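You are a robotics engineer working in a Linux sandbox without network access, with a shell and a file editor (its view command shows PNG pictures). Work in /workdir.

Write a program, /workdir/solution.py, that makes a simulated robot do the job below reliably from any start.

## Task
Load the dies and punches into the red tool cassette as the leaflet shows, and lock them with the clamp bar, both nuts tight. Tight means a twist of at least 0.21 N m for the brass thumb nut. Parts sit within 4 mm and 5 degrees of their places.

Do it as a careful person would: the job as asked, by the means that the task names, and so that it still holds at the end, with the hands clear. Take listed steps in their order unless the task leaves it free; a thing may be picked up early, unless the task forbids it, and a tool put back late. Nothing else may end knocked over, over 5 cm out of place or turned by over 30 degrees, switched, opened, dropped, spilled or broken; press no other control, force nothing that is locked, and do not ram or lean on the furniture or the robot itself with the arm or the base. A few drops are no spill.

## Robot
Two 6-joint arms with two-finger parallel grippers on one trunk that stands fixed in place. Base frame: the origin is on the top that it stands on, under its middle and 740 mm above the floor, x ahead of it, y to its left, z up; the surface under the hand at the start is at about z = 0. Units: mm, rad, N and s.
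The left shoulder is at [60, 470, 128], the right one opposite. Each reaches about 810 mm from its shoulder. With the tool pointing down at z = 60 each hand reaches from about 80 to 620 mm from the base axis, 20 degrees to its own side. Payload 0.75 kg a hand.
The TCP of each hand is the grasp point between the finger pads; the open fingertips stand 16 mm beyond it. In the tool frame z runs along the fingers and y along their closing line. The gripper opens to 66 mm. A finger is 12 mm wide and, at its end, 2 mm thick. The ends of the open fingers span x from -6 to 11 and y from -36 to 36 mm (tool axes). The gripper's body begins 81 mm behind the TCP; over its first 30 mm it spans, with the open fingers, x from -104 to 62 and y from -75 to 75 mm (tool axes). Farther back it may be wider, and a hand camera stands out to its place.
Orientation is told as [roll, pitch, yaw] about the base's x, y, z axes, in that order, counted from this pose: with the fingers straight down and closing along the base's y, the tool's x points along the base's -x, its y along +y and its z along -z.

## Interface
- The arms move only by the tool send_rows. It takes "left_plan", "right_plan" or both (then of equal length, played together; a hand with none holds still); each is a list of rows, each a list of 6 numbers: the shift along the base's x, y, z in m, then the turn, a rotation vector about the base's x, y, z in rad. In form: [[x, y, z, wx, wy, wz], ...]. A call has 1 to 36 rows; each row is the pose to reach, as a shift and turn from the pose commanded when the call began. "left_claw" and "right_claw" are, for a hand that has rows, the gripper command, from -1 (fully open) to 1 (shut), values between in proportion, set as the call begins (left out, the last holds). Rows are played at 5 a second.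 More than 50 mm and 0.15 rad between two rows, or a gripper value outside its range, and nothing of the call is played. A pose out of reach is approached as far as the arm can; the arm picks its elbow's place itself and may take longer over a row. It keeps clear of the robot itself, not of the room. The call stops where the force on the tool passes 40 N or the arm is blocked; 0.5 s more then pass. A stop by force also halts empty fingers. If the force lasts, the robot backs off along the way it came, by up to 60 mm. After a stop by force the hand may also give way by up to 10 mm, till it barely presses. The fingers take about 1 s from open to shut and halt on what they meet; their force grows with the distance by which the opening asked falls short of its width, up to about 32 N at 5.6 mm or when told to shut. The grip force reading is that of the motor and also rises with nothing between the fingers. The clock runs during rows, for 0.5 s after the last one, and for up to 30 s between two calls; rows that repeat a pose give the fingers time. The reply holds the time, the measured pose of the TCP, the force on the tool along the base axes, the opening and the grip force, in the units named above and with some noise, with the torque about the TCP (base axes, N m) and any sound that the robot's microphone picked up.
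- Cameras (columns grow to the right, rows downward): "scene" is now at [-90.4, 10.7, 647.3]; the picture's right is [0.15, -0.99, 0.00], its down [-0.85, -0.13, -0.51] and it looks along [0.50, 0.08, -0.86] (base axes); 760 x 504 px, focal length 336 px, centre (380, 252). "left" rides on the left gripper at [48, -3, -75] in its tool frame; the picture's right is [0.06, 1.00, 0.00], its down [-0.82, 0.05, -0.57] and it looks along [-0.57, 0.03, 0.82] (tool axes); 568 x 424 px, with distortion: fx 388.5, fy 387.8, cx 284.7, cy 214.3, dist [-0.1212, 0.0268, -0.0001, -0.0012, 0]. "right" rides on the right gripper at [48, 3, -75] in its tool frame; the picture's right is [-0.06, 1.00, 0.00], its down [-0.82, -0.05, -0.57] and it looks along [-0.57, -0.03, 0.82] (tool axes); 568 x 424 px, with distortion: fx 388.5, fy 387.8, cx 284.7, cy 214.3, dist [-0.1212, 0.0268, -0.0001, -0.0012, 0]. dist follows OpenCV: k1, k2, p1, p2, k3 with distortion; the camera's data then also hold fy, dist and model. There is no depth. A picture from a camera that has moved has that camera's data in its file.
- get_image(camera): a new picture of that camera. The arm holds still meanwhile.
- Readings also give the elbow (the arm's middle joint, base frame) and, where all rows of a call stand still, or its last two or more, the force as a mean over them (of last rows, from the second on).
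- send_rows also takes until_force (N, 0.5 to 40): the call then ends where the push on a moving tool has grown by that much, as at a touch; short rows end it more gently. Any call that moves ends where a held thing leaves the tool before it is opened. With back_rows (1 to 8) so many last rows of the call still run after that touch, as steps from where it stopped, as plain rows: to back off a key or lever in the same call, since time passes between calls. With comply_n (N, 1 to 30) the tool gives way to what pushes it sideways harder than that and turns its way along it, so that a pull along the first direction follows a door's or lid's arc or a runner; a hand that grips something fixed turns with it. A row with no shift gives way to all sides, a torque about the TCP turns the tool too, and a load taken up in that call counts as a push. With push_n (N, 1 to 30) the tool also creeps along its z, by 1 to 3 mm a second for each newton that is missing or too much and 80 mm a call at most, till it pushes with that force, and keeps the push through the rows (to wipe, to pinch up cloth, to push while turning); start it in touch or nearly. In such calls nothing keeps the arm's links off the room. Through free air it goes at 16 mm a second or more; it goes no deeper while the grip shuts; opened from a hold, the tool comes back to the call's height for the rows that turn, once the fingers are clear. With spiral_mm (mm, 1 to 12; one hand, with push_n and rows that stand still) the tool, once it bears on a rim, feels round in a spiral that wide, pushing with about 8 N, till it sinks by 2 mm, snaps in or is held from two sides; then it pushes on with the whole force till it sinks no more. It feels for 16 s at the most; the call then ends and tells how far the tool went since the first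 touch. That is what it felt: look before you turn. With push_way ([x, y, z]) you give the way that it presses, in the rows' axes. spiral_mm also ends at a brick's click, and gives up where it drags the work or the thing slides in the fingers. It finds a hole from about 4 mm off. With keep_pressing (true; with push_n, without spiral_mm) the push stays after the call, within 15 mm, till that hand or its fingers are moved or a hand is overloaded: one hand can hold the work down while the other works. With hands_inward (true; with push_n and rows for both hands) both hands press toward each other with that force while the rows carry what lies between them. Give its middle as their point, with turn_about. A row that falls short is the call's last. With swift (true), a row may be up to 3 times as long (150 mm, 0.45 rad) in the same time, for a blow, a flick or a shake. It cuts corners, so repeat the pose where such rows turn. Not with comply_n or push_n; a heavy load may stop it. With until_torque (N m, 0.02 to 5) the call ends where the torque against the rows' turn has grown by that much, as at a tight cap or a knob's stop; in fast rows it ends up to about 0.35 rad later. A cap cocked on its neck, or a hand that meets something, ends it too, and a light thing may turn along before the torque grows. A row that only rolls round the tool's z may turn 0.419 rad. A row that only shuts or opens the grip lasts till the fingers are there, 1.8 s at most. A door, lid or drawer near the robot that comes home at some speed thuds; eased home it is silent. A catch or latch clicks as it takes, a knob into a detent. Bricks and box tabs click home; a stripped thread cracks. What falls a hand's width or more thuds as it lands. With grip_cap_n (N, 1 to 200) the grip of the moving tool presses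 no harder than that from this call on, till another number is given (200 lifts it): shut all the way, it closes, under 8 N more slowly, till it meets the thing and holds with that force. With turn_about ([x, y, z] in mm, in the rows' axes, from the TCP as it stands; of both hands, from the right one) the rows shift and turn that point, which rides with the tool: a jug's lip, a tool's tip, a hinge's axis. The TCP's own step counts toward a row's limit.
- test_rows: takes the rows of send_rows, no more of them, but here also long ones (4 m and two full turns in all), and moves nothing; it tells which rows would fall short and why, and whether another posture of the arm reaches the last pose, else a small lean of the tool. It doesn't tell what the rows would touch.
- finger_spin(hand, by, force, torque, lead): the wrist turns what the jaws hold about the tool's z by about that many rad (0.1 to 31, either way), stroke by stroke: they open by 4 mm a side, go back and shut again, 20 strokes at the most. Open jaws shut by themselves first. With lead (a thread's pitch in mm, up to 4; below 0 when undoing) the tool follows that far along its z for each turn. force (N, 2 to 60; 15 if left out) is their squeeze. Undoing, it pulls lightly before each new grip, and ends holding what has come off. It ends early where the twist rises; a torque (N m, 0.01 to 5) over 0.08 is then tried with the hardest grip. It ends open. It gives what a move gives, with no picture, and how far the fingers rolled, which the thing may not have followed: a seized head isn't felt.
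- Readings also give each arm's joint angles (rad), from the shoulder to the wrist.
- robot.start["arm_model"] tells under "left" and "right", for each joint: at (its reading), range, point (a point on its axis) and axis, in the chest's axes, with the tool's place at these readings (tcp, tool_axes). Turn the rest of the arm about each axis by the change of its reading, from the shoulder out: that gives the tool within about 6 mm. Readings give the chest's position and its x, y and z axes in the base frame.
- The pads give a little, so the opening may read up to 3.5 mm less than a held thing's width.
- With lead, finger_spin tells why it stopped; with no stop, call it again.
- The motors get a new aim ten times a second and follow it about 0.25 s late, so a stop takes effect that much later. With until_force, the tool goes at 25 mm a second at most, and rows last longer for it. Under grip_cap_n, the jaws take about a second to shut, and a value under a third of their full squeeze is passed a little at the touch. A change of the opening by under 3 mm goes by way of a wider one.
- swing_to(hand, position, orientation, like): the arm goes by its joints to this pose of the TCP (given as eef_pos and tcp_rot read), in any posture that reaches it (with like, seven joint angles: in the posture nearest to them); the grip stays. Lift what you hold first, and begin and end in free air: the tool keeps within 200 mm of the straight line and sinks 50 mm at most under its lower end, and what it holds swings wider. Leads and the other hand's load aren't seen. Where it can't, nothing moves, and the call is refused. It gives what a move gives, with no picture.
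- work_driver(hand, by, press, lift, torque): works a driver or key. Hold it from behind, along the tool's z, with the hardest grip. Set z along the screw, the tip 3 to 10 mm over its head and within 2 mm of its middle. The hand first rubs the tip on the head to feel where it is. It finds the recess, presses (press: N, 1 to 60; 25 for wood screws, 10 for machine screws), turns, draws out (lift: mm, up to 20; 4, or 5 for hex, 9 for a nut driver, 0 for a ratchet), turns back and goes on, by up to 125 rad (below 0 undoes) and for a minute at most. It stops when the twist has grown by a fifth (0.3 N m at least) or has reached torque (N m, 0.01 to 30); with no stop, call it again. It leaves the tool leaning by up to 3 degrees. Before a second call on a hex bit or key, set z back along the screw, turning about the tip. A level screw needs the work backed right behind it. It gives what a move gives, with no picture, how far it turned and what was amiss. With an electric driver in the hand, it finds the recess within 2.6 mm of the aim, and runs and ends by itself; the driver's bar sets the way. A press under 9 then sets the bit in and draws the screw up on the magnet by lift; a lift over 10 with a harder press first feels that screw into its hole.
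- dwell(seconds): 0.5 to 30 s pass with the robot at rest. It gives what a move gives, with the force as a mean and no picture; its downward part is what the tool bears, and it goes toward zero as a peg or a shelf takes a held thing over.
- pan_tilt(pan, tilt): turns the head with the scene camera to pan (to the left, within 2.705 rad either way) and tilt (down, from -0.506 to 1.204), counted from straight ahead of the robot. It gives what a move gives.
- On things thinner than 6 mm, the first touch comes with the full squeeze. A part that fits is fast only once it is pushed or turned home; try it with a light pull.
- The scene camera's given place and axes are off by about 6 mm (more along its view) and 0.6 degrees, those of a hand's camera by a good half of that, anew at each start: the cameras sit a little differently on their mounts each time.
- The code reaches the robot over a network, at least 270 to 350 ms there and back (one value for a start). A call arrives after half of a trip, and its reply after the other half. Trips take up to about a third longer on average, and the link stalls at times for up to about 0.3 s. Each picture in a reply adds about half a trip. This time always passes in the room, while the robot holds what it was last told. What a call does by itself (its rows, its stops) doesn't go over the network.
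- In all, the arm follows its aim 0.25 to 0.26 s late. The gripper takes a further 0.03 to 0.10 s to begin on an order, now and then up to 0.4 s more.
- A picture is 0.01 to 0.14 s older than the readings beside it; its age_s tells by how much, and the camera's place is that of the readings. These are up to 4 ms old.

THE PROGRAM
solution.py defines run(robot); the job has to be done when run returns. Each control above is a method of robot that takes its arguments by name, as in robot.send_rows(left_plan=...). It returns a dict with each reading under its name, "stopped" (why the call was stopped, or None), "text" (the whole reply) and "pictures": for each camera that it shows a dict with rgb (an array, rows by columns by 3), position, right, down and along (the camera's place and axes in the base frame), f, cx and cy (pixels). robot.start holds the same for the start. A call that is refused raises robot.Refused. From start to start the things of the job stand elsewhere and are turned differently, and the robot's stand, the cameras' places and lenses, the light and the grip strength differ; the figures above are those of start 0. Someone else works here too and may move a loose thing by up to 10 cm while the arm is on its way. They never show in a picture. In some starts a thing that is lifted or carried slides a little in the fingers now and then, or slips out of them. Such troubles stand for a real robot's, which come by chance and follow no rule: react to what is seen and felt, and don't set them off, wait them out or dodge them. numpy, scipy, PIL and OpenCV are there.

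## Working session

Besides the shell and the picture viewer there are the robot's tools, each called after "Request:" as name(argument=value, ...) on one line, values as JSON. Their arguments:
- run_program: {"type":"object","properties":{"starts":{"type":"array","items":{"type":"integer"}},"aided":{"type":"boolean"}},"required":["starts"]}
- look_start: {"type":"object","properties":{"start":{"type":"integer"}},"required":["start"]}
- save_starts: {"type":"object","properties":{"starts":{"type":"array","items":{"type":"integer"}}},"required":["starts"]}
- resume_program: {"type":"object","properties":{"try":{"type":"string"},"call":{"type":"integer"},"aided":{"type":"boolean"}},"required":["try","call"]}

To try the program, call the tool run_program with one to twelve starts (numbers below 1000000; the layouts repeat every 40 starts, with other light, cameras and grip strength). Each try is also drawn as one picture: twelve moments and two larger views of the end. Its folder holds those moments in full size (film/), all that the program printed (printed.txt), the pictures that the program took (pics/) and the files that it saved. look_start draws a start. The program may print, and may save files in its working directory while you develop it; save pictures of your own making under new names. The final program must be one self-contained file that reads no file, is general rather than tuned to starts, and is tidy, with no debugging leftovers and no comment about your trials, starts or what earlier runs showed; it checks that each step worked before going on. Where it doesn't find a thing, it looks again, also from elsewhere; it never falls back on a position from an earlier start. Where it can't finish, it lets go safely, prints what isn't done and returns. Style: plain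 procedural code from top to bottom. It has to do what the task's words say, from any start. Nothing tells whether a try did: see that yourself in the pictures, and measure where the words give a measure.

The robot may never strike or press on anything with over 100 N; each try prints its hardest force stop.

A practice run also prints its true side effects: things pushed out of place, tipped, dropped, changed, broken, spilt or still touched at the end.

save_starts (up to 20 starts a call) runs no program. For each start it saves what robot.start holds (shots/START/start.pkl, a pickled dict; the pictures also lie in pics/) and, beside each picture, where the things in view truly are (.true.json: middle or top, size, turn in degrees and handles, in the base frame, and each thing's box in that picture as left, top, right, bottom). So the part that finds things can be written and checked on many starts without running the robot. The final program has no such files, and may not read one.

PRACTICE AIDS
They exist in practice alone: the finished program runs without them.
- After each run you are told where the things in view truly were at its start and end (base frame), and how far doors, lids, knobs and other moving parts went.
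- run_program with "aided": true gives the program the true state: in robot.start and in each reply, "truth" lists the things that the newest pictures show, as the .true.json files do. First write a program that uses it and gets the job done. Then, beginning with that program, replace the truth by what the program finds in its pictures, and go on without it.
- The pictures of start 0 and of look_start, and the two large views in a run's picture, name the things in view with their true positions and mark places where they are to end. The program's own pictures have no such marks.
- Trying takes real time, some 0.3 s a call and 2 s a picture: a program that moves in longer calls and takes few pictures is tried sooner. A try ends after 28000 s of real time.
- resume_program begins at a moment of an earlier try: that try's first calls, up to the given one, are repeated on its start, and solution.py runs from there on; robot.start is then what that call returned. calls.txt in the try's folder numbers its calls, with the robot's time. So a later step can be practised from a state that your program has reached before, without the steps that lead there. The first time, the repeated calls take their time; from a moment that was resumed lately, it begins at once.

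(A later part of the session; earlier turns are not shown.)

```bash
cd /workdir; cat src/s2.py src/s3.py
```

```text
# ---------------------------------------------------------------------------------------------- shapes

CASSETTE_TOP, RACK_TOP, SEAT, SLOT_X, SLOT_END, STUD_Y, STUD_TOP = 23.6, 19.3, 9.7, 31.9, 70.8, 118.0, 51.6
BAR_SEAT, NUT_ON_STUD, NUT_SEAT = 31.5, 47.6, 40.1
COLOURS = ['red', 'orange', 'yellow', 'green', 'blue', 'white']
OUTLINE = 8
SHAPES = {}


def box(x0, x1, y0, y1, z0, z1):
    return np.array([(x, y, z) for z in (z0, z1) for x, y in ((x0, y0), (x1, y0), (x1, y1), (x0, y1))], float)


def rim(x, y, z, radius, corners=24):
    a = np.arange(corners) * 2 * np.pi / corners
    return np.c_[x + radius * np.cos(a), y + radius * np.sin(a), np.full(corners, z)]


def cylinder(x, y, z0, z1, radius):
    return np.r_[rim(x, y, z0, radius, 12), rim(x, y, z1, radius, 12)]


def loop(points):
    return [(a, b, np.zeros(3)) for a, b in zip(points, np.roll(points, -1, 0))]


def prism_edges(corners):
    low, high = np.split(np.array(corners, float), 2)
    return loop(low) + loop(high) + [(a, b, np.zeros(3)) for a, b in zip(low, high)]


def round_edges(x, y, z0, z1, radius):
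    """The upper rim of a cylinder, and lines on its side that count only where they are its outline."""
    return loop(rim(x, y, z1, radius)) + [(a, a + [0, 0, z1 - z0], n)
                                          for a, n in zip(rim(x, y, z0, radius), rim(0, 0, 0, 1))]


def hull_shape(solids):
    """A shape made of convex solids, each given by its corners."""
    planes = [np.unique(ConvexHull(s).equations.round(4), axis=0) for s in solids]
    corners = np.concatenate(solids)
    centre = (corners.min(0) + corners.max(0)) / 2
    return dict(planes=np.array([np.resize(p, (max(map(len, planes)), 4)) for p in planes], np.float32),
                solids=solids, corners=corners, centre=centre, radius=norm(corners - centre).max(),
                half=corners.max(0) - centre)


def skin_points(solids, spacing):
    """Points all over the surfaces of convex solids, corners first, about `spacing` apart."""
    steps = np.linspace(0, 1, 25)
    shares = np.array([(a, b, 1 - a - b) for a in steps for b in steps if a + b < 1.001])
    points = np.concatenate(solids + [(shares @ solid[ConvexHull(solid).simplices]).reshape(-1, 3) for solid in solids])
    chosen, gaps, corners = [], np.full(len(points), np.inf), sum(map(len, solids))
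    while gaps.max() > spacing or gaps[:corners].max() > spacing / 3:
        chosen.append(gaps[:corners].argmax() if gaps[:corners].max() > spacing / 3 else gaps.argmax())
        gaps = np.minimum(gaps, norm(points - points[chosen[-1]]))
    return points[chosen]


def make_shape(solids, edges, colour=None, band=None, spacing=2.5):
    """Adds sample points on the edges and faces; the colour covers all faces, or the sides within the band."""
    shape, random = hull_shape(solids), np.random.default_rng(0)
    samples = []
    for a, b, normal in edges:
        count = max(int(round(norm(b - a) / spacing)), 1)
        samples += [np.r_[a + (b - a) * (i + 0.5) / count, (b - a) / count, normal, -1] for i in range(count)]
    for solid in solids:
        hull = ConvexHull(solid)
        a, b, c = solid[hull.simplices].transpose(1, 0, 2)
        area = norm(np.cross(b - a, c - a)) / 2
        count = int(area.sum() / (3 * spacing ** 2))
        for i in np.searchsorted(np.cumsum(area) / area.sum(), (np.arange(count) + 0.5) / count):
            p, normal = random.dirichlet([1, 1, 1]) @ [a[i], b[i], c[i]], hull.equations[i, :3]
            painted = colour and (band is None or band[0] + 1 < p[Z] < band[1] - 1 and abs(normal[Y]) > 0.9)
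            if distance_to(shape, p[None] + 0.1 * normal)[0] > 0:
                samples.append(np.r_[p, 0, 0, 0, normal, OUTLINE + 1 + COLOURS.index(colour) if painted else OUTLINE])
    samples = np.array(samples)
    shape.update(points=samples[:, :3], along=samples[:, 3:6], normals=samples[:, 6:9],
                 clue=samples[:, 9].astype(int), spacing=spacing, colour=colour)
    return shape


def distance_to(shape, points):
    planes = shape['planes']
    return (planes[..., :3] @ points.T.astype(np.float32) + planes[..., 3:]).max(1).min(0)


def hidden_by(shape, points, eye, skin=0.25):
    """Which points the shape covers as seen from the eye, all in the shape's frame."""
    planes = shape['planes']
    near = planes[..., :3] @ points.T.astype(np.float32) + planes[..., 3:] + skin
    far = (planes[..., :3] @ eye.astype(np.float32) + planes[..., 3])[..., None] + skin
    with np.errstate(divide='ignore', invalid='ignore'):
        crossing = near / (near - far)
    enters = np.where(near > 0, np.where(far > 0, 9, crossing), 0).max(1)
    leaves = np.where((near <= 0) & (far > 0), crossing, 1).min(1)
    return (enters < leaves).any(0)


def tool_shape(family, length, colour, ear=0.0):
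    """A die or punch: x along its length, y across its profile, z up from the bottom of its tang."""
    half = length / 2 - 0.25

    def both_sides(profile):
        return profile + [(-y, z) for y, z in profile[::-1] if y > 0]

    def prism(profile):
        return np.array([(x, y, z) for x in (-half, half) for y, z in profile])

    tang, flange = [(5.05, 0), (6.45, 1.4), (6.45, 13.9)], [(17.85, 13.9), (17.85, 21.8)]
    solids = [prism(both_sides(tang)), prism(both_sides(flange)), box(-half, half, -5, 5, 5, 50)]
    if family == 'die':
        body = [(13, 21.8), (13, 57), (11.2, 58.8), (6, 58.8), (0, 51.9)]
        solids += [prism(body + [(0, 21.8)]) * [1, side, 1] for side in (1, -1)]
    else:
        body = [(13, 21.8), (13, 43.1), (6.9, 53.7), (6.9, 73.65), (0.9, 80.5)]
        solids += [prism(both_sides(body[:3])), prism(both_sides(body[2:]))]
    back, front = np.split(prism(both_sides(tang + flange + body)), 2)
    front[front[:, Z] > 70, X] += ear
    edges = loop(back) + [(a, b, np.zeros(3)) for a, b in zip(back, front)]
    if ear:
        slope = np.array([(half, 6.9, 57.9), (half + ear, 6.9, 71.4)])
        front = np.r_[front[:8], slope, front[8:12], slope[::-1] * [1, -1, 1], front[12:]]
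        solids.append(np.r_[front[8:16], front[8:16] * [0, 1, 1]])
    edges += loop(front) + [(np.array([-half, y, z]), np.array([half, y, z]), np.zeros(3))
                            for y in (-13, 13) for z in (34.8, 43)[:2 if family == 'die' else 1]]
    shape = make_shape(solids, edges, colour, (34.8, 43))
    shape.update(family=family, length=2 * half, ear=ear, mass=length * (0.011 if family == 'die' else 0.0125),
                 weight_at=np.array([0, 0, 31.0 if family == 'die' else 36.0]))
    lying = turn(X, np.radians(98 if family == 'die' else 102))
    shape['rests'] = [np.eye(4), lying, turn(Y, -np.pi / 2)] + ([inv(lying), turn(Y, 1.34)] if ear else [])
    return shape


def build_shapes():
    for length, colour in ((40, 'green'), (20, 'red'), (50, 'blue'), (30, 'yellow')):
        SHAPES[colour + ' die'] = tool_shape('die', length, colour)
    for length, colour in ((35, 'orange'), (25, 'blue')):
        SHAPES[colour + ' punch'] = tool_shape('punch', length, colour)
    SHAPES['ear punch'] = tool_shape('punch', 40, None, ear=11.75)

    solids = [box(-135, 135, -17.55, 17.55, 0, 7.5), box(-44.2, 44.2, -7.65, 7.65, 79.3, 92)]
    edges = prism_edges(solids[0]) + prism_edges(solids[1])
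    for side in (-1, 1):
        solids.append(cylinder(34 * side, 0, 7.5, 79.3, 4.9))
        edges += loop(rim(STUD_Y * side, 0, 7.5, 4.7, 12)) + round_edges(34 * side, 0, 7.5, 79.3, 4.9)[24:]
    SHAPES['clamp bar'] = dict(make_shape(solids, edges, 'yellow', spacing=4), family='bar', mass=0.35,
                               weight_at=np.array([0, 0, 20.0]), rests=[np.eye(4), turn(X, np.radians(96))])

    edges = (round_edges(0, 0, 5.75, 16.7, 14.85) + round_edges(0, 0, 0, 5.75, 8.9) + loop(rim(0, 0, 5.75, 14.85))
             + loop(rim(0, 0, 0, 8.9)) + loop(rim(0, 0, 16.7, 5.05, 12)))
    solids = [cylinder(0, 0, 5.75, 16.7, 14.85), cylinder(0, 0, 0, 5.75, 8.9)]
    SHAPES['nut'] = dict(make_shape(solids, edges, 'yellow'), family='nut', mass=0.06,
                         weight_at=np.array([0, 0, 10.0]), rests=[np.eye(4), turn(X, np.pi), turn(Y, np.pi / 2)])

    top = CASSETTE_TOP
    solids = [box(-40, 40, -SLOT_END, SLOT_END, 0, SEAT), box(6.9 - SLOT_X, SLOT_X - 6.9, -SLOT_END, SLOT_END, 0, top)]
    edges = prism_edges(box(-61.7, 61.7, -141.75, 141.75, 0, top)) + loop(box(-59.15, -54, -119.8, 119.8, top, top)[:4])
    for side in (-1, 1):
        y = STUD_Y * side
        solids += [box(SLOT_X + 6.9, 61.7, -SLOT_END, SLOT_END, 0, top) * [side, 1, 1],
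                   box(-61.7, 61.7, SLOT_END, 141.75, 0, top) * [1, side, 1],
                   cylinder(0, y, top, BAR_SEAT, 11.9), cylinder(0, y, top, STUD_TOP, 4)]
        edges += loop(box(SLOT_X * side - 6.9, SLOT_X * side + 6.9, -SLOT_END, SLOT_END, top, top)[:4])
        edges += round_edges(0, y, top, BAR_SEAT, 11.9) + round_edges(0, y, BAR_SEAT, STUD_TOP, 4)
    SHAPES['cassette'] = dict(make_shape(solids, edges, 'red', spacing=5), top=top)

    solids = [box(-71.85, 71.85, -87.85, 87.85, 0, RACK_TOP)]
    edges = prism_edges(solids[0])
    for x, y in ((-45, -45), (-45, 45), (45, -45), (45, 45)):
        edges += loop(box(x - 7.6, x + 7.6, y - 28, y + 28, RACK_TOP, RACK_TOP)[:4])
    SHAPES['rack'] = dict(make_shape(solids, edges, 'white', spacing=5), top=RACK_TOP)

    for side in (-1, 1):
        cover = np.array([(-4, -1, 17.5), (9, -1, 17.5), (-4, 3, 17.5), (9.5, 3, 17.5), (-33, 5, -58), (-33, 28, -58),
                          (19, 17, -15), (19, 2, -15), (31, 26, -38), (31, 4, -38), (31, 6, -58), (31, 28, -58)])
        SHAPES['finger cover', side] = hull_shape([cover * [1, side, 1]])
    tip = np.r_[box(-2.5, 7.8, 0, 2, 16.2, 16.2)[:4], box(-14, 14.2, 3, 15, -15, -15)[:4], box(-20, 17, 4.5, 20, -28, -28)[:4]]
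    SHAPES['finger skin'] = np.r_[skin_points([tip], 4.5), skin_points([box(-28, 32, 5, 25, -72, -28)], 10)]
    SHAPES['hand'] = hull_shape([box(-22, 22, -75, 75, -100, -72), box(22, 62, -12, 12, -100, -70),
                                 box(-120, -22, -37, 37, -145, -94), box(-45, 45, -45, 45, -230, -81)])
    SHAPES['hand skin'] = skin_points(SHAPES['hand']['solids'], 20)
    SHAPES['upper arm'] = hull_shape([box(-28, 28, -55, 55, -30, 60), box(-22, 22, -35, 35, 0, 325),
                                      box(0, 85, -55, 55, 270, 330)])
    SHAPES['forearm'] = hull_shape([box(-35, 35, -50, 50, -30, 330)])
    SHAPES['unknown'] = hull_shape([cylinder(0, 0, 0, 100, 45)])
    SHAPES['unseen'] = hull_shape([box(-300, 900, -800, 800, 0, 100)])
    SHAPES['pole'] = hull_shape([np.r_[rim(0, 0, 0, 56, 12), rim(0, 0, 55, 48, 12)], cylinder(0, 0, 0, 105, 38),
                                 np.r_[rim(0, 0, 80, 23, 12), rim(-130, 0, 600, 23, 12)]])
    SHAPES['arm base'] = hull_shape([cylinder(0, 0, 0, 7, 118), cylinder(0, 0, 0, 95, 74), cylinder(0, 0, 0, 155, 60),
                                     box(-195, 0, -55, 55, 0, 70)])


def new_thing(kind, T):
    return dict(kind=kind, shape=SHAPES[kind], T=T)


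def centre_of(thing):
    return put(thing['T'], thing['shape']['centre'])


# ---------------------------------------------------------------------------------------------- vision

HUES = np.radians([206, 188, 159, 69, 0])
ON_TABLE = np.array([12, 12, 0.4, 0.004, 0.004, 0.3])
ANY_WAY = np.array([12, 12, 8, 0.25, 0.25, 0.3])
FROM_AFAR, CLOSE_UP = (4, 3, 2, 1.5, 1, 0.8, 0.8), (9, 7, 5, 3.5, 2.5, 1.8, 1.3, 1, 1)


def new_view(picture, T=None):
    """A picture without lens distortion, its edge strengths and its colours."""
    image, f, c = picture['rgb'].astype(np.float32), picture['f'], np.array([picture['cx'], picture['cy']])
    valid = np.ones(image.shape[:2], np.float32)
    if 'dist' in picture:
        K = np.array([[f, 0, c[0]], [0, picture['fy'], c[1]], [0, 0, 1]])
        c = np.array([310.0, 230.0])
        maps = cv2.initUndistortRectifyMap(K, np.array(picture['dist']), np.diag([-1.0, -1, 1]),
                                           np.array([[f, 0, c[0]], [0, f, c[1]], [0, 0, 1]]), (620, 460), cv2.CV_32F)
        image = cv2.remap(image, *maps, cv2.INTER_CUBIC, borderMode=cv2.BORDER_REPLICATE).clip(0, 255)
        valid = cv2.remap(valid, *maps, cv2.INTER_NEAREST)
    if T is None:
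        u, _, v = np.linalg.svd(np.c_[picture['right'], picture['down'], picture['along']])
        T = frame(u @ v, picture['position'])
    valid = cv2.erode(valid, np.ones((7, 7)), borderValue=0) > 0
    return dict(image=image.round().astype(np.uint8), valid=valid, f=f, c=c, T=T, covers=[])


def developed(view):
    """Adds what is worked out from the pixels; only the views in use carry it."""
    if 'edges' in view:
        return view
    smooth = cv2.GaussianBlur(view['image'].astype(np.float32), (0, 0), 0.7)
    gx, gy = (cv2.Scharr(np.sqrt(smooth + 8), cv2.CV_32F, *order) / 32 for order in ((1, 0), (0, 1)))
    edges = cv2.merge([(gx * gx).sum(2), (gx * gy).sum(2), (gy * gy).sum(2)])
    noise = np.percentile((edges[..., 0] + edges[..., 2])[view['valid']][::7], 40)
    r, g, b = cv2.split(np.log(smooth + 4))
    blueness, greenness, light = b - r, g - (r + b) / 2, (r + g + b) / 3
    table = view['valid'] & (np.abs(blueness - 0.43) < 0.26) & (np.abs(greenness) < 0.09) & (light > 3.2)
    blue, green, bright = ((np.median(layer[table]) for layer in (blueness, greenness, light))
                           if table.mean() > 0.04 else (0.43, 0, 4.1))
    blueness, greenness = blueness - blue, greenness - green
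    shade = cv2.morphologyEx(light, cv2.MORPH_CLOSE, np.ones((2 * int(30 * view['f'] / view['T'][Z, 3]) + 1,) * 2))
    other = np.maximum.reduce([(-blueness - 0.1) / 0.12, (blueness - 0.15) / 0.17, (np.abs(greenness) - 0.05) / 0.1,
                               (np.minimum(shade, bright) - light - 0.4) / 0.45]).clip(0, 1)
    hue, strength = np.arctan2(1.15 * greenness, blueness + 0.43), np.hypot(1.15 * greenness, blueness + 0.43)
    colours = [np.exp((np.cos(hue - h) - 1) / 0.08) * ((strength - least) / 0.25).clip(0, 1)
               for h, least in zip(HUES, (0.35, 0.45, 0.35, 0.15, 0.6))]
    colours.append(((light - bright - 0.3) / 0.3).clip(0, 1) * (strength < 0.3))
    view.update(edges=edges / (5 * noise + 0.0015), areas=(255 * np.array([other] + colours)).astype(np.uint8))
    return view


def project(view, points, T=None):
    Q = put(inv(view['T'] if T is None else T), points)
    return Q[..., :2] / np.maximum(Q[..., 2:], 1) * view['f'] + view['c']


def pixels(image, uv):
    """Row and column of the pixels nearest to uv, kept inside the picture."""
    return (np.clip(np.rint(uv[..., 1]), 0, image.shape[0] - 1).astype(int),
            np.clip(np.rint(uv[..., 0]), 0, image.shape[1] - 1).astype(int))


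def on_level(view, uv, z):
    ray = np.r_[(uv - view['c']) / view['f'], 1] @ view['T'][:3, :3].T
    return view['T'][:3, 3] + ray * (z - view['T'][Z, 3]) / ray[Z]


def silhouette(view, things, margin=0):
    """The pixels that things cover; what lies behind the camera is cut off."""
    mask = np.zeros(view['valid'].shape, np.uint8)
    for thing in things:
        for solid in thing['shape']['solids']:
            Q = put(inv(view['T']) @ thing['T'], solid)
            front, back = Q[Q[:, Z] > 3], Q[Q[:, Z] <= 3]
            if len(front):
                share = (front[:, None, Z:] - 3) / (front[:, None, Z:] - back[:, Z:])
                Q = np.r_[front, (front[:, None] + share * (back - front[:, None])).reshape(-1, 3)]
                uv = (Q[:, :2] / Q[:, 2:] * view['f'] + view['c']).clip(-30000, 30000)
                cv2.fillConvexPoly(mask, cv2.convexHull(np.rint(uv).astype(np.int32)), 1)
    return cv2.dilate(mask, np.ones((2 * margin + 1,) * 2)) > 0


def facing(shape, toward):
    """Weights of the sample points for unit directions toward the eye, before any is hidden."""
    slant = (shape['normals'] * toward).sum(-1)
    length = norm(np.cross(shape['along'], toward))
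    outline = np.abs(slant) * norm(shape['along']) <= 0.131 * length
    return np.where(shape['clue'] < 0, outline * length / shape['spacing'], slant.clip(0))


def in_sight(view, shape, M, others):
    """Weights of a shape's sample points at the pose M in the camera; those that are not seen get none."""
    eye = inv(M)[:3, 3]
    toward = eye - shape['points']
    Q = put(M, shape['points'])
    uv = Q[:, :2] / np.maximum(Q[:, 2:], 1) * view['f'] + view['c']
    fineness = np.minimum(shape['spacing'] * view['f'] / np.maximum(Q[:, Z], 1) / 3, 1)
    weights = facing(shape, toward / norm(toward)[:, None]) * view['valid'][pixels(view['valid'], uv)] * (Q[:, Z] > 20)
    weights *= np.where(shape['clue'] < 0, fineness, fineness ** 2)
    middle = put(M, shape['centre'])
    for other, N in [(shape, M)] + [(o['shape'], inv(view['T']) @ o['T']) for o in others + view['covers']]:
        place = put(N, other['centre'])
        nearest = middle * np.clip(place @ middle / (middle @ middle), 0, 1)
        if norm(place - nearest) < shape['radius'] + other['radius']:
            seen = np.flatnonzero(weights)
            weights[seen[hidden_by(other, put(inv(N), Q[seen]), inv(N)[:3, 3])]] = 0
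    return weights


def match_edges(view, shape, M, chosen, width):
    """For edge points: the offset (px) to the picture's edges, how well they are borne out, and the slope of
    the offset against a shift and turn of the shape about its origin, in camera axes."""
    Q, along = put(M, shape['points'][chosen]), shape['along'][chosen] @ M[:3, :3].T
    ray = Q[:, :2] / Q[:, 2:]
    tangent = along[:, :2] - ray * along[:, 2:]
    normal = np.c_[-tangent[:, 1], tangent[:, 0]] / (norm(tangent)[:, None] + 1e-9)
    step = 0.75
    offsets = np.arange(-int(2.6 * width / step) - 2, int(2.6 * width / step) + 3) * step
    uv = ((ray * view['f'] + view['c'])[:, None] + offsets[:, None] * normal[:, None]).astype(np.float32)
    tensor = cv2.remap(developed(view)['edges'], uv, None, cv2.INTER_CUBIC)
    across = (tensor @ np.c_[normal[:, 0] ** 2, 2 * normal.prod(1), normal[:, 1] ** 2][..., None])[..., 0].clip(0)
    total = (tensor[..., 0] + tensor[..., 2]).clip(0)[:, 1:-1]
    a, b, c = np.sqrt(across[:, :-2]), np.sqrt(across[:, 1:-1]), np.sqrt(across[:, 2:])
    place = offsets[1:-1] + step * (0.5 * (a - c) / np.minimum(a - 2 * b + c, -1e-6)).clip(-0.5, 0.5)
    votes = ((b > a) & (b >= c)) * (b * b / (b * b + 1 + 5 * (total - b * b).clip(0))) * np.exp(-0.5 * (place / width) ** 2)
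    support = votes.sum(1)
    slope = np.c_[normal, -(normal * ray).sum(1)] * view['f'] / Q[:, 2:]
    return ((votes * place).sum(1) / (support + 1e-9), support.clip(0, 1),
            np.c_[slope, np.cross(Q - M[:3, 3], slope)])


def adjust(links, poses_at, spread, widths, x=None, drift=None, slack=0.35):
    """Fits parameters x to the pictures.  Each link is (view, shape, things that may hide it); poses_at(x) gives
    the pose of each link's shape in its camera, from which it may drift by about `slack` mm on its own."""
    x = np.zeros(len(spread)) if x is None else x.copy()
    drift = np.zeros((len(links), 6)) if drift is None else drift.copy()
    stiffness = np.diag((slack * np.array([1, 1, 1.5, 0.006, 0.006, 0.006])) ** -2.0)
    for count, width in enumerate(widths):
        poses = poses_at(x)
        if count % 4 == 0:
            moved = np.array([poses_at(x + step) for step in np.eye(len(x)) * 1e-5])
            spin = moved[..., :3, :3] @ np.swapaxes(poses[:, :3, :3], 1, 2)
            slopes = np.concatenate([(moved - poses)[..., :3, 3], spin[..., [2, 0, 1], [1, 2, 0]]], -1) / 1e-5
            weights = [in_sight(view, shape, changed(M, d), others) * (shape['clue'] < 0)
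                       for (view, shape, others), M, d in zip(links, poses, drift)]
        A, g, kept = np.diag(spread ** -2.0), -x / spread ** 2, []
        for i, (view, shape, _) in enumerate(links):
            chosen, H, b, J = np.flatnonzero(weights[i] > 0.1), np.zeros((6, 6)), np.zeros(6), slopes[:, i].T
            if len(chosen):
                offset, support, slope = match_edges(view, shape, changed(poses[i], drift[i]), chosen, width)
                weighted = slope.T * weights[i][chosen] * support / (support + 0.15) / (2 * width ** 2)
                H = weighted @ slope
                b = weighted @ offset * 1.3 + H @ drift[i]
            K = inv(H + stiffness)
            A += J.T @ (H - H @ K @ H) @ J
            g += J.T @ (b - H @ K @ b)
            kept.append((K, H @ J, b))
        step = np.linalg.solve(A, g)
        x += step
        drift = np.array([K @ (b - HJ @ step) for K, HJ, b in kept])
    return x, [changed(M, d) for M, d in zip(poses_at(x), drift)]


def agreement(view, shape, M, others):
    """Weight seen and weight borne out, for the edges, the area and the colour of a shape."""
    weights, clue = in_sight(view, shape, M, others), shape['clue']
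    borne = np.zeros(len(weights))
    chosen = np.flatnonzero((weights > 0) & (clue < 0))
    if len(chosen):
        size = 0.3 * view['f'] / norm(put(M, shape['centre']))
        borne[chosen] = match_edges(view, shape, M, chosen, np.hypot(0.7, size))[1]
    chosen = np.flatnonzero((weights > 0) & (clue >= 0))
    where = pixels(view['valid'], project(view, shape['points'][chosen], inv(M)))
    borne[chosen] = developed(view)['areas'][(clue[chosen] - OUTLINE, *where)] / 255
    return np.array([(weights[part].sum(), weights[part] @ borne[part])
                     for part in (clue < 0, clue == OUTLINE, clue > OUTLINE)])


def fit(thing, views, others, spread, widths=FROM_AFAR, axes=None):
    """The thing moved to where it suits the views best, with its score and the shares of edges, area and colour
    that are borne out.  The spread tells how far it may shift along the axes and turn about them."""
    shape, cameras = thing['shape'], inv(np.array([view['T'] for view in views]))
    axes = shift(*centre_of(thing)) if axes is None else axes
    local = inv(axes) @ thing['T']

    def pose_at(x):
        return axes @ twist(x) @ local

    x, poses = adjust([(view, shape, others) for view in views], lambda x: cameras @ pose_at(x), spread, widths)
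    seen, borne = sum(agreement(view, shape, M, others) for view, M in zip(views, poses)).T
    score = (borne - seen * [0.3, 0.45, 0.3]) @ [1, 0.8, 3 if shape.get('family') in ('die', 'punch') else 0.8]
    return dict(thing, T=pose_at(x), score=score, seen=seen, shares=borne / (seen + 1e-6))


def score_of(thing):
    return thing['score']


def clue_maps(view, known, reach):
    """Evidence at half size for edges of eight directions within `reach` px, for area and for each colour.
    Where known things are seen, only colours and what cannot be their own edges count."""
    edges, taken = developed(view)['edges'], silhouette(view, known, 2)
    usable = view['valid'] & ~silhouette(view, view['covers'], 2)
    size = 2 * int(reach / 2) + 1
    maps = []
    for a in np.arange(8) * np.pi / 8:
        across = edges @ np.float32([np.cos(a) ** 2, np.sin(2 * a), np.sin(a) ** 2])
        strength = across / (across + 1 + 5 * (edges[..., 0] + edges[..., 2] - across))
        maps.append(cv2.GaussianBlur(cv2.dilate(strength, np.ones((size, size))), (0, 0), reach / 2) - 0.45)
    areas = view['areas'] / np.float32(255)
    maps += [(areas[0] - 0.45) * 0.8 * ~taken] + [(colour - 0.25) * 2 * ~taken for colour in areas[1:]]
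    return np.array([(m * usable)[::2, ::2] for m in maps], np.float32)


def clue_of(shape, chosen, M):
    """For sample points at the pose M in the camera, the clue map that speaks for each."""
    Q, along = put(M, shape['points'][chosen]), shape['along'][chosen] @ M[:3, :3].T
    tangent = along[:, :2] - Q[:, :2] / Q[:, 2:] * along[:, 2:]
    direction = np.rint(np.arctan2(tangent[:, 0], -tangent[:, 1]) * 8 / np.pi).astype(int) % 8
    return np.where(shape['clue'][chosen] < 0, direction, shape['clue'][chosen])


def sphere_points(count):
    z, a = 1 - (2 * np.arange(count) + 1) / count, np.arange(count) * np.pi * (3 - 5 ** 0.5)
    return np.c_[np.sqrt(1 - z * z) * np.cos(a), np.sqrt(1 - z * z) * np.sin(a), z]


DIRECTIONS = sphere_points(400)


def seen_along(shape, direction):
    """Every other sample point that is seen from about this direction, and its weight."""
    index = int(np.argmax(DIRECTIONS @ direction))
    table = shape.setdefault('table', {})
    if index not in table:
        weights = facing(shape, DIRECTIONS[index])
        weights[1::2] = 0
        chosen = np.flatnonzero(weights > 0.25)
        chosen = chosen[~hidden_by(shape, shape['points'][chosen], shape['centre'] + 400 * DIRECTIONS[index])]
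        table[index] = chosen, weights[chosen].astype(np.float32)
    return table[index]


def attitudes(shape, any_way):
    """Turns in which a shape may rest on a flat top, or else turns of all sorts."""
    tilts = shape['rests']
    if any_way:
        ups = sphere_points(150)
        ups = ups[ups[:, X] >= 0] if not shape.get('ear') else ups
        tilts = [turn(Y, -np.arccos(z)) @ turn(Z, -np.arctan2(y, x)) for x, y, z in ups]
    step = 6 if shape['family'] == 'bar' else 15 if any_way else 10
    found = []
    for tilt in tilts:
        level = abs(tilt[Z, Z]) > 0.999 and not shape.get('ear')
        span = (step if shape['family'] == 'nut' else 180) if level else 360
        found += list(turn(Z, np.radians(np.arange(0, span, step))) @ tilt)
    return found


def search(kinds, spot, views, known, floors, any_way=False):
    """The best-fitting things of these kinds within about 30 mm of a spot, best first."""
    radius = max(SHAPES[kind]['radius'] for kind in kinds)
    cell = 3.0 if radius < 100 else 5.0
    play, half = 11, 12 + int(radius / cell) + 1
    levels = np.arange(int((max(floors) + min(2 * radius, 160)) / cell) + 2)
    z, x, y = np.meshgrid(levels, *[np.arange(-half, half + 1)] * 2, indexing='ij')
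    grid = np.stack([x, y, z], -1) * cell + [*spot[:2], 0]
    volumes = []
    for view in views:
        scale = view['f'] / norm(view['T'][:3, 3] - spot)
        maps = clue_maps(view, known, max(0.7 * cell * scale, 1.5)) * min(scale, 1)
        volume = maps[(slice(None), *pixels(maps[0], project(view, grid) / 2))]
        volumes.append(sliding_window_view(volume, (2 * play + 1,) * 2, (2, 3)))
    guesses = []
    for kind in kinds:
        shape = SHAPES[kind]
        for R, floor in ((R, floor) for R in attitudes(shape, any_way) for floor in floors):
            T = shift(*spot[:2] - put(R, shape['centre'])[:2], floor - put(R, shape['corners'])[:, Z].min()) @ R
            score = 0
            for view, volume in zip(views, volumes):
                M = inv(view['T']) @ T
                chosen, weights = seen_along(shape, inv(M)[:3, 3] - shape['centre'])
                x, y, z = np.rint((put(T, shape['points'][chosen]) - [*spot[:2], 0]) / cell).astype(int).T
                windows = volume[clue_of(shape, chosen, M), z.clip(0, levels[-1]), x + half - play, y + half - play]
                score = score + weights @ windows.reshape(len(chosen), -1)
            best = np.array(divmod(int(score.argmax()), 2 * play + 1)) - play
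            guesses.append((score.max(), new_thing(kind, shift(*best * cell) @ T)))
    picked, most = [], 12 if any_way else 4
    for _, guess in sorted(guesses, key=lambda g: -g[0]):
        same = [p for p in picked if p['kind'] == guess['kind']]
        if ((not same or len(picked) < 3 * most and len(same) < most) and all(apart(guess, p) > 9 for p in same)
                and not collides(guess, known, 6)):
            picked.append(guess)
    spread = ANY_WAY if any_way else ON_TABLE
    return sorted((fit(guess, views, known, spread) for guess in picked), key=score_of, reverse=True)


def collides(thing, others, depth):
    """Whether a thing reaches so deep into others or into the table, or sits just where another part does."""
    return (part_clearance(thing['shape'], thing['T'][None], others)[0] < -depth
            or any(norm(centre_of(thing) - centre_of(other)) < 12 for other in others))


def twins(shape):
    """The turns that leave a shape looking the same."""
    count = 1 if shape.get('ear') else 24 if shape['family'] == 'nut' else 2
    return turn(Z, np.arange(count) * 2 * np.pi / count)


def apart(a, b):
    """How far the corners of a thing lie, at the most, from those of the same thing at another pose."""
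    corners = a['shape']['corners']
    return norm(put(a['T'] @ twins(a['shape']), corners) - put(b['T'], corners)).max(1).min()
```

```bash
cd /workdir; cat src/s4.py src/s5.py
```

```text
# ------------------------------------------------------------------------------------- keeping clear

HOME = (250, 435, 280)


def body_of(arm, q):
    frames = joint_frames(arm['base'], q)
    return [new_thing('upper arm', frames[1]), new_thing('forearm', frames[2]), new_thing('hand', frames[5])]


def fingers_at(T, opening):
    return [new_thing(('finger cover', side), T @ shift(y=side * opening / 2)) for side in (1, -1)]


def whole_arm(arm):
    return body_of(arm, posture(arm)) + fingers_at(tool(arm), arm['opening'])


def other_arm(w, arm):
    return next(other for other in w['arms'] if other['side'] != arm['side'])


def things_about(w, *but):
    """All that stands on the table, except the given things."""
    return [thing for thing in w['room'] + w['plates'] + w['parts'] + w['unknown']
            if not any(thing is other for other in but)]


def clearance(points, radii, things, table=True):
    """For each set of points (poses x points x 3), the least gap of balls around them to things and table."""
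    gaps = (points[..., Z] - radii).min(-1) if table else np.full(len(points), 99.0)
    low, high = points.min(1), points.max(1)
    reach = 30 + np.max(radii)
    for thing in things:
        shape = thing['shape']
        corners = put(thing['T'], shape['corners'])
        rows = np.flatnonzero(np.maximum(low - corners.max(0), corners.min(0) - high).max(1) < reach)
        local = put(inv(thing['T']), points[rows])
        row, point = np.nonzero((np.abs(local - shape['centre']) - shape['half']).max(-1) < 30 + radii)
        np.minimum.at(gaps, rows[row], distance_to(shape, local[row, point]) - radii[point] - thing.get('berth', 0))
    return gaps


def arm_clearance(arm, q, opening, things):
    """For postures q, the least gap of the fingers, and of the hand and links less a margin for their size."""
    frames = joint_frames(arm['base'], q)
    finger, hand = SHAPES['finger skin'], SHAPES['hand skin']
    upper, fore = np.linspace([10, 0, 190], [55, 0, 300], 4), np.linspace([0, 0, 40], [0, 0, 300], 8)
    points = np.concatenate([put(frames[5] @ shift(y=side * opening / 2), finger * [1, side, 1]) for side in (1, -1)]
                            + [put(frames[5], hand), put(frames[1], upper), put(frames[2], fore)], 1)
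    return clearance(points, np.repeat([0.0, 7, 58, 48], [2 * len(finger), len(hand), 4, 8]), things)


def part_clearance(shape, poses, things, table=True):
    if 'skin' not in shape:
        shape['skin'] = skin_points(shape['solids'], 1.8 * shape['spacing'] + 2)
    return clearance(put(poses, shape['skin']), np.zeros(len(shape['skin'])), things, table)


def way_is_clear(arm, a, b, things, ends):
    """Whether the joints can go straight from a to b.  Near the `ends` (pose, gap) the gap asked for shrinks."""
    poses = tool_at(arm, np.array([a, b]))
    count = int(max(norm(poses[1, :3, 3] - poses[0, :3, 3]) / 14, np.abs(b - a).max() / 0.07)) + 2
    q = np.linspace(a, b, count)
    poses = tool_at(arm, q)
    needed = np.min([np.minimum(gap - 2 + 0.12 * norm(poses[:, :3, 3] - T[:3, 3]), 18) for T, gap in ends], 0)
    return passable(arm, q) and (gaps_at(arm, q, things) > needed).all()


def gaps_at(arm, q, things):
    gaps = arm_clearance(arm, q, arm['opening'], things)
    if arm['held']:
        gaps = np.minimum(gaps, part_clearance(arm['held']['shape'], tool_at(arm, q) @ arm['held']['grip'], things))
    return gaps


def detours(arm, q):
    """The posture itself, then postures above it and drawn in toward the shoulder."""
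    raised = joints_for(arm['base'], shift(z=[25, 55, 90, 140, 200]) @ tool_at(arm, q))
    drawn_in = np.array([q[0], -0.45, 1.85, 0, 1.6, q[5]])
    inward = np.array([-0.45 * arm['side'], -0.4, 1.85, 0, 1.6, q[5]])
    found = np.r_[raised, [q + share * (drawn_in - q) for share in (0.15, 0.3, 0.6, 1)], [inward]]
    return [q] + list(found[(joint_margin(arm, found) > 0) & (np.abs(found - q)[:, 3:].max(1) < 1.8)])


def effort(arm, a, b):
    """A measure of the way between postures, in mm."""
    return (np.abs(b - a) * [350, 350, 250, 50, 60, 30]).sum(-1)


def plan_way(w, arm, start, goal):
    """The shortest of a few ways, through up to two further postures, that keeps clear of everything."""
    things = things_about(w) + [dict(part, berth=20) for part in whole_arm(other_arm(w, arm))]
    ends = list(zip(tool_at(arm, np.array([start, goal])), gaps_at(arm, np.array([start, goal]), things)))
    firsts, lasts, clear = detours(arm, start), detours(arm, goal), {}
    ways = [[start, a, b, goal] for a in firsts for b in lasts]
    for way in sorted(ways, key=lambda way: effort(arm, np.array(way[:-1]), np.array(way[1:])).sum()):
        for a, b in (way[:2], way[2:], way[1:3]):
            if (id(a), id(b)) not in clear:
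                clear[id(a), id(b)] = a is b or way_is_clear(arm, a, b, things, ends)
            if not clear[id(a), id(b)]:
                break
        else:
            return way
    return None


def travel(w, arm, goal):
    """Brings the arm to a posture, gently if it holds something, and slows down toward the end."""
    way = plan_way(w, arm, posture(arm), goal)
    if way is None:
        raise Setback('the %s arm finds no clear way' % arm['name'])
    path = []
    for a, b in zip(way, way[1:]):
        if a is not b:
            move = change(tool_at(arm, a), tool_at(arm, b))
            rows = max(norm(move[:3]) / 36, norm(move[3:]) / 0.11, np.abs(b - a).max() / 0.11) * (1.3 if arm['held'] else 1)
            speeds = np.r_[0.5, np.ones(int(rows)), 0.5, 0.2]
            path += [a + (b - a) * share for share in np.cumsum(speeds) / speeds.sum()]
    follow(arm, path)


def home_of(arm):
    return joints_for(arm['base'], shift(*np.multiply(HOME, [1, arm['side'], 1])) @ pointing(0, 0))


def park(w, arm):
    if np.abs(posture(arm) - home_of(arm)).max() > 0.12:
        travel(w, arm, home_of(arm))


def park_both(w):
    for arm in sorted(w['arms'], key=lambda arm: arm is not w['at work']):
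        park(w, arm)


def take_over(w, arm):
    """Makes this the arm at work: the other one gets out of the way."""
    park(w, other_arm(w, arm))
    w['at work'] = arm


# --------------------------------------------------------------------------------------------- looking

CELL = 3.0
GROUND = np.stack(np.meshgrid(np.arange(-330, 930, CELL), np.arange(-840, 840, CELL), indexing='ij'), -1)


def disc(diameter):
    return cv2.getStructuringElement(cv2.MORPH_ELLIPSE, (2 * int(diameter / 2) + 1,) * 2)


def from_above(view, mask, z):
    """A mask of the picture laid out on the level z, in the cells of GROUND."""
    uv = project(view, np.dstack([GROUND, np.full(GROUND.shape[:2], z)]).reshape(-1, 3))
    return (mask & view['valid'])[pixels(mask, uv)].reshape(GROUND.shape[:2]).astype(np.uint8)


def patches(mask, least):
    """The places of the connected patches of a ground mask that cover at least so many square mm."""
    count, labels, stats, _ = cv2.connectedComponentsWithStats(mask)
    return [GROUND[labels == i].astype(np.float32) for i in range(1, count) if stats[i, 4] * CELL ** 2 >= least]


def coloured(view, colour):
    return developed(view)['areas'][1 + COLOURS.index(colour)] > 110


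def find_plates(view, kind):
    """Cassettes or racks in a view from above, found by their colour and size, best first."""
    shape, yaws, matches, found = SHAPES[kind], np.radians(np.arange(0, 180, 4)), [], []
    mask = from_above(view, coloured(view, shape['colour']), RACK_TOP).astype(np.float32)
    offsets = GROUND[:121, :121] - GROUND[60, 60]
    for yaw in yaws:
        beyond = (np.abs(offsets @ turn(Z, yaw)[:2, :2]) - shape['half'][:2]).max(-1)
        inside, around = beyond < 0, (beyond > 6) & (beyond < 24)
        matches.append(cv2.filter2D(mask, -1, inside / inside.sum() - around / around.sum()))
    best, yaws = np.max(matches, 0), yaws[np.argmax(matches, 0)]
    while best.max() > 0.4:
        centre, yaw = GROUND.reshape(-1, 2)[best.argmax()], yaws.flat[best.argmax()]
        best[norm(GROUND - centre) < 150] = 0
        guesses = [new_thing(kind, shift(*centre) @ turn(Z, yaw + half)) for half in (0, np.pi)]
        found.append(max((fit(guess, [view], [], ON_TABLE) for guess in guesses), key=score_of))
    return sorted((plate for plate in found if plate['shares'][0] > 0.5), key=score_of, reverse=True)


def find_room(w, view):
    """Puts the walls at the table's far and left edges, and a tall block where something large hides the table."""
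    table = cv2.morphologyEx(from_above(view, developed(view)['areas'][0] < 128, 0), cv2.MORPH_OPEN, disc(7))
    centre, sides, angle = cv2.minAreaRect(np.concatenate(patches(table, 4000)))
    quarters = round(angle / 90)
    T, (a, b) = shift(*centre) @ turn(Z, np.radians(angle - 90 * quarters)), np.roll(sides, quarters) / 2
    w['table'] = dict(shape=hull_shape([box(-a, a, -b, b, -1, 0)]), T=T)
    w['room'] = [dict(new_thing('pole', np.eye(4)), berth=5)]
    w['room'] += [new_thing('arm base', shift(*arm['base'][:2, 3])) for arm in w['arms']]
    known = silhouette(view, view['covers'] + w['plates'] + w['room'], 4)
    hidden = from_above(view, (view['areas'][0] >= 128) & ~known, 0) * on_table(w, GROUND, 6)
    for span in ((a, a + 300, -b, b), (-a, a, b, b + 300)):
        w['room'].append(dict(kind='wall', shape=hull_shape([box(*span, 0, 900)]), T=T, berth=3))
    white = from_above(view, coloured(view, 'white'), 0)
    count, labels = cv2.connectedComponents(cv2.morphologyEx(hidden, cv2.MORPH_OPEN, np.ones((25, 25))))
    for block in (labels == i for i in range(1, count)):
        paper = white[block].mean() > 0.4
        if not paper:
            block = cv2.dilate(block.astype(np.uint8), disc(41)) * cv2.morphologyEx(hidden, cv2.MORPH_OPEN, disc(7)) > 0
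        foot = cv2.convexHull(GROUND[block].astype(np.float32))[:, 0]
        foot = np.c_[np.r_[foot, foot + (foot - view['T'][:2, 3]) * 0.3], np.zeros(2 * len(foot))]
        w['room'].append(dict(kind='block', shape=hull_shape([np.r_[foot, foot + [140 * paper, 0, 330]]]),
                              T=np.eye(4), berth=3))


def on_table(w, places, margin):
    local = (places[..., :2] - w['table']['T'][:2, 3]) @ w['table']['T'][:2, :2]
    return (np.abs(local) < w['table']['shape']['half'][:2] - margin).all(-1)


def scene_view(w):
    park_both(w)
    view = new_view(w['robot'].get_image(camera='scene')['pictures']['scene'])
    view.update(given=view['T'], T=view['T'] @ w['scene error'], covers=sum(map(whole_arm, w['arms']), []))
    return view


def hand_view(w, arm):
    picture = w['robot'].get_image(camera=arm['name'])['pictures'][arm['name']]
    view = new_view(picture, tool(arm) @ arm['mount'])
    view.update(arm=arm, read=arm['read'], covers=fingers_at(tool(arm), arm['opening'])
                + body_of(arm, posture(arm))[:2] + whole_arm(other_arm(w, arm)))
    return view


LOOKS = np.array([pointing(yaw, pitch) @ turn(Z, roll) for pitch in (0, 0.35, 0.7) for yaw in np.arange(12) * np.pi / 6
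                  for roll in np.arange(4 if pitch else 1) * np.pi / 2])


def outlooks(w, arm, spot, distances):
    """Clear postures from which the hand camera sees a spot between the fingers, and the camera's places."""
    places = np.array([48, 0, -75]) + np.outer(distances, [-0.4, 0, 0.917])
    q = joints_for(arm['base'], (shift(*spot) @ LOOKS[:, None] @ shift(*-places.T)).reshape(-1, 4, 4))
    q = q[joint_margin(arm, q) > 0.08]
    q = q[arm_clearance(arm, q, WIDE, things_about(w)) > 22]
    eyes = (tool_at(arm, q) @ arm['mount'])[:, :3, 3]
    rays = spot + (eyes - spot)[:, None] * np.linspace(0.25, 1, 12)[:, None]
    free = clearance(rays, np.zeros(12), w['room'] + w['parts']) > 8
    return q[free], eyes[free]


def line_up(view, plates, reach=80):
    """The turn of the camera that lays the plates on what the picture shows."""
    margin, best = reach // 2, (-np.inf, None)
    maps = np.pad(clue_maps(view, [], 4), ((0, 0), (margin, margin), (margin, margin)))
    windows = sliding_window_view(maps, (2 * margin + 1,) * 2, (1, 2))
    for roll in np.radians(np.arange(-9, 10, 1.5)):
        camera, score = view['T'] @ turn(Z, roll), 0
        for plate in plates:
            shape, M = plate['shape'], inv(camera) @ plate['T']
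            chosen, weights = seen_along(shape, inv(M)[:3, 3] - shape['centre'])
            uv = project(view, shape['points'][chosen], inv(M)) / 2
            weights = weights * (np.abs(uv - view['c'] / 2) < view['c'] / 2).all(1)
            seen = windows[(clue_of(shape, chosen, M), *pixels(view['valid'][::2, ::2], uv))]
            score = score + weights @ seen.reshape(len(chosen), -1)
        down, right = (np.array(divmod(int(score.argmax()), 2 * margin + 1)) - margin) * 2 / view['f']
        if score.max() > best[0]:
            best = score.max(), turn(Z, roll) @ twist([0, 0, 0, down, -right, 0])
    return best[1]


def calibration_postures(w, arm, count):
    """Postures as unlike as can be, from which the cassette or the nearest rack is seen."""
    cassette = w['cassette']['T']
    rack = min(w['plates'][1:] or w['plates'], key=lambda plate: norm(plate['T'][:3, 3] - arm['base'][:3, 3]))
    spots = [put(cassette, np.array([0, y, 20.0])) for y in (-70, 70)] + [(rack['T'] + cassette)[:3, 3] / 2, rack['T'][:3, 3]]
    q = np.concatenate([outlooks(w, arm, spot, [250])[0] for spot in spots])
    q = q[(np.abs(q[:, 5]) < 2.5) & (np.abs(q[:, 3]) < 1.4) & (joint_margin(arm, q) > 0.15)]
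    scaled = q * [2, 1.5, 1.5, 1, 1.5, 0.6]
    chosen = [norm(scaled - np.median(scaled, 0)).argmin()]
    while len(chosen) < count:
        chosen.append(norm(scaled[:, None] - scaled[chosen]).min(1).argmax())
    tour = [chosen.pop(0)]
    while chosen:
        tour.append(chosen.pop(effort(arm, q[tour[-1]], q[chosen]).argmin()))
    return q[tour]


def calibrate(w, scene):
    """Looks at cassette and racks with both hands, and fits the joints' offsets, the places of arms and
    cameras, and the places of cassette and racks to all these pictures."""
    plates, views = w['plates'], [scene]
    first = [shift(*plate['T'][:2, 3]) @ turn(Z, np.arctan2(*plate['T'][[1, 0], 0])) for plate in plates]
    spread = np.r_[np.tile(np.r_[0.006, 0.008, 0.01, 0.03, 0.04, 0.04, np.repeat([3, 0.004, 3.5, 0.006], 3)], 2),
                   np.repeat([6, 0.01], 3), np.tile([15, 15, 0.03], len(plates))]

    def poses_at(x):
        for arm, (offsets, base, mount) in zip(w['arms'], x[:36].reshape(2, 3, 6)):
            arm.update(offsets=offsets, base=shoulder_at(arm['side']) @ twist(base),
                       mount=camera_mount(arm['side']) @ twist(mount))
        w['scene error'] = twist(x[36:42])
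        for plate, T, part in zip(plates, first, x[42:].reshape(-1, 3)):
            plate['T'] = T @ twist([part[0], part[1], 0, 0, 0, part[2]])
        scene['T'] = scene['given'] @ w['scene error']
        for arm in w['arms']:
            own = [view for view in views[1:] if view['arm'] is arm]
            for view, T in zip(own, tool_at(arm, np.reshape([view['read'] for view in own], (-1, 6)) + arm['offsets'])):
                view['T'], view['tool'] = T @ arm['mount'], T
        return (inv(np.array([view['T'] for view in views]))[:, None] @ [plate['T'] for plate in plates]).reshape(-1, 4, 4)

    def refit(x, widths, turned=np.eye(4)):
        poses = poses_at(x)
        drift = np.zeros((len(poses), 6))
        drift[-len(plates):] = [change(M, inv(turned) @ M) for M in poses[-len(plates):]]
        for view in views[1:]:
            view['covers'] = fingers_at(view['tool'], WIDE)
        links = [(view, plate['shape'], []) for view in views for plate in plates]
        x = adjust(links, poses_at, spread, widths, x, drift)[0]
        seen, borne = sum(agreement(views[-1], plate['shape'], M, []) for plate, M in zip(plates, poses_at(x)[-len(plates):]))[0]
        return x, borne / (seen + 20)

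    x = refit(np.zeros(len(spread)), (2, 1.5, 1, 1))[0]
    for arm in w['arms']:
        take_over(w, arm)
        for q in calibration_postures(w, arm, 8):
            try:
                travel(w, arm, q)
            except Setback:
                swing(arm, posture(arm))
                continue
            views.append(hand_view(w, arm))
            fitted, share = refit(x, (5, 4, 3, 2, 1.5, 1.5, 1, 1), line_up(views[-1], plates))
            if share > 0.45:
                x = fitted
            else:
                views.pop()
                poses_at(x)
        if sum(view.get('arm') is arm for view in views) < 5:
            raise Setback('the %s hand camera does not find the cassette' % arm['name'])
    refit(x, (1.5, 1, 0.8, 0.8))


def spots_in(w, view):
    """Places where the view shows something on the table, or on cassette or racks, that is not accounted for."""
    scale = view['f'] / view['T'][Z, 3]
    margin = int(3 * scale) + 2
    table = cv2.erode(silhouette(view, [w['table']]).astype(np.uint8), disc(9)) > 0
    strange = (developed(view)['areas'][0] > 128) & table
    for plate in w['plates']:
        solids, top = plate['shape']['solids'], plate['shape']['top']
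        body, studs = (dict(plate, shape=dict(solids=[s for s in solids if (s[:, Z].max() > top) == high]))
                       for high in (False, True))
        odd = silhouette(view, [body]) & ~coloured(view, plate['shape']['colour']) & ~silhouette(view, [studs], margin)
        odd = cv2.morphologyEx(odd.astype(np.uint8), cv2.MORPH_OPEN, disc(17 * scale)) > 0
        strange = strange & ~silhouette(view, [plate], margin) | odd
    known = [thing for thing in w['room'] if thing['kind'] != 'wall'] + w['parts'] + view['covers']
    strange = from_above(view, strange & ~silhouette(view, known, margin), 24)
    amount = cv2.GaussianBlur(cv2.morphologyEx(strange, cv2.MORPH_OPEN, disc(3)).astype(np.float32), (0, 0), 12 / CELL)
    peaks = (amount == cv2.dilate(amount, disc(15))) & (amount > 0.2)
    return [(np.r_[place, 24], size) for place, size in zip(GROUND[peaks], amount[peaks])]


def look_at(w, spot):
    """Two hand views of a spot from different sides, taken with the nearer arm if it can."""
    for arm in sorted(w['arms'], key=lambda arm: norm(spot - arm['base'][:3, 3]) - 60 * (arm is w['at work'])):
        q, eyes = outlooks(w, arm, spot, [200, 235, 280])
        rays, views = (eyes - spot) / norm(eyes - spot)[:, None], []
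        cost = 3 * norm(eyes - spot) + 900 * np.abs(rays[:, Z] - 0.77)
        while len(views) < 2 and np.isfinite(cost).any():
            best = (cost + 0.6 * effort(arm, posture(arm), q)).argmin()
            cost[best] = np.inf
            take_over(w, arm)
            if plan_way(w, arm, posture(arm), q[best]):
                travel(w, arm, q[best])
                views.append(hand_view(w, arm))
                cost += 2500 * (rays @ rays[best] - 0.55).clip(0)
        if views:
            return views
    return []
```

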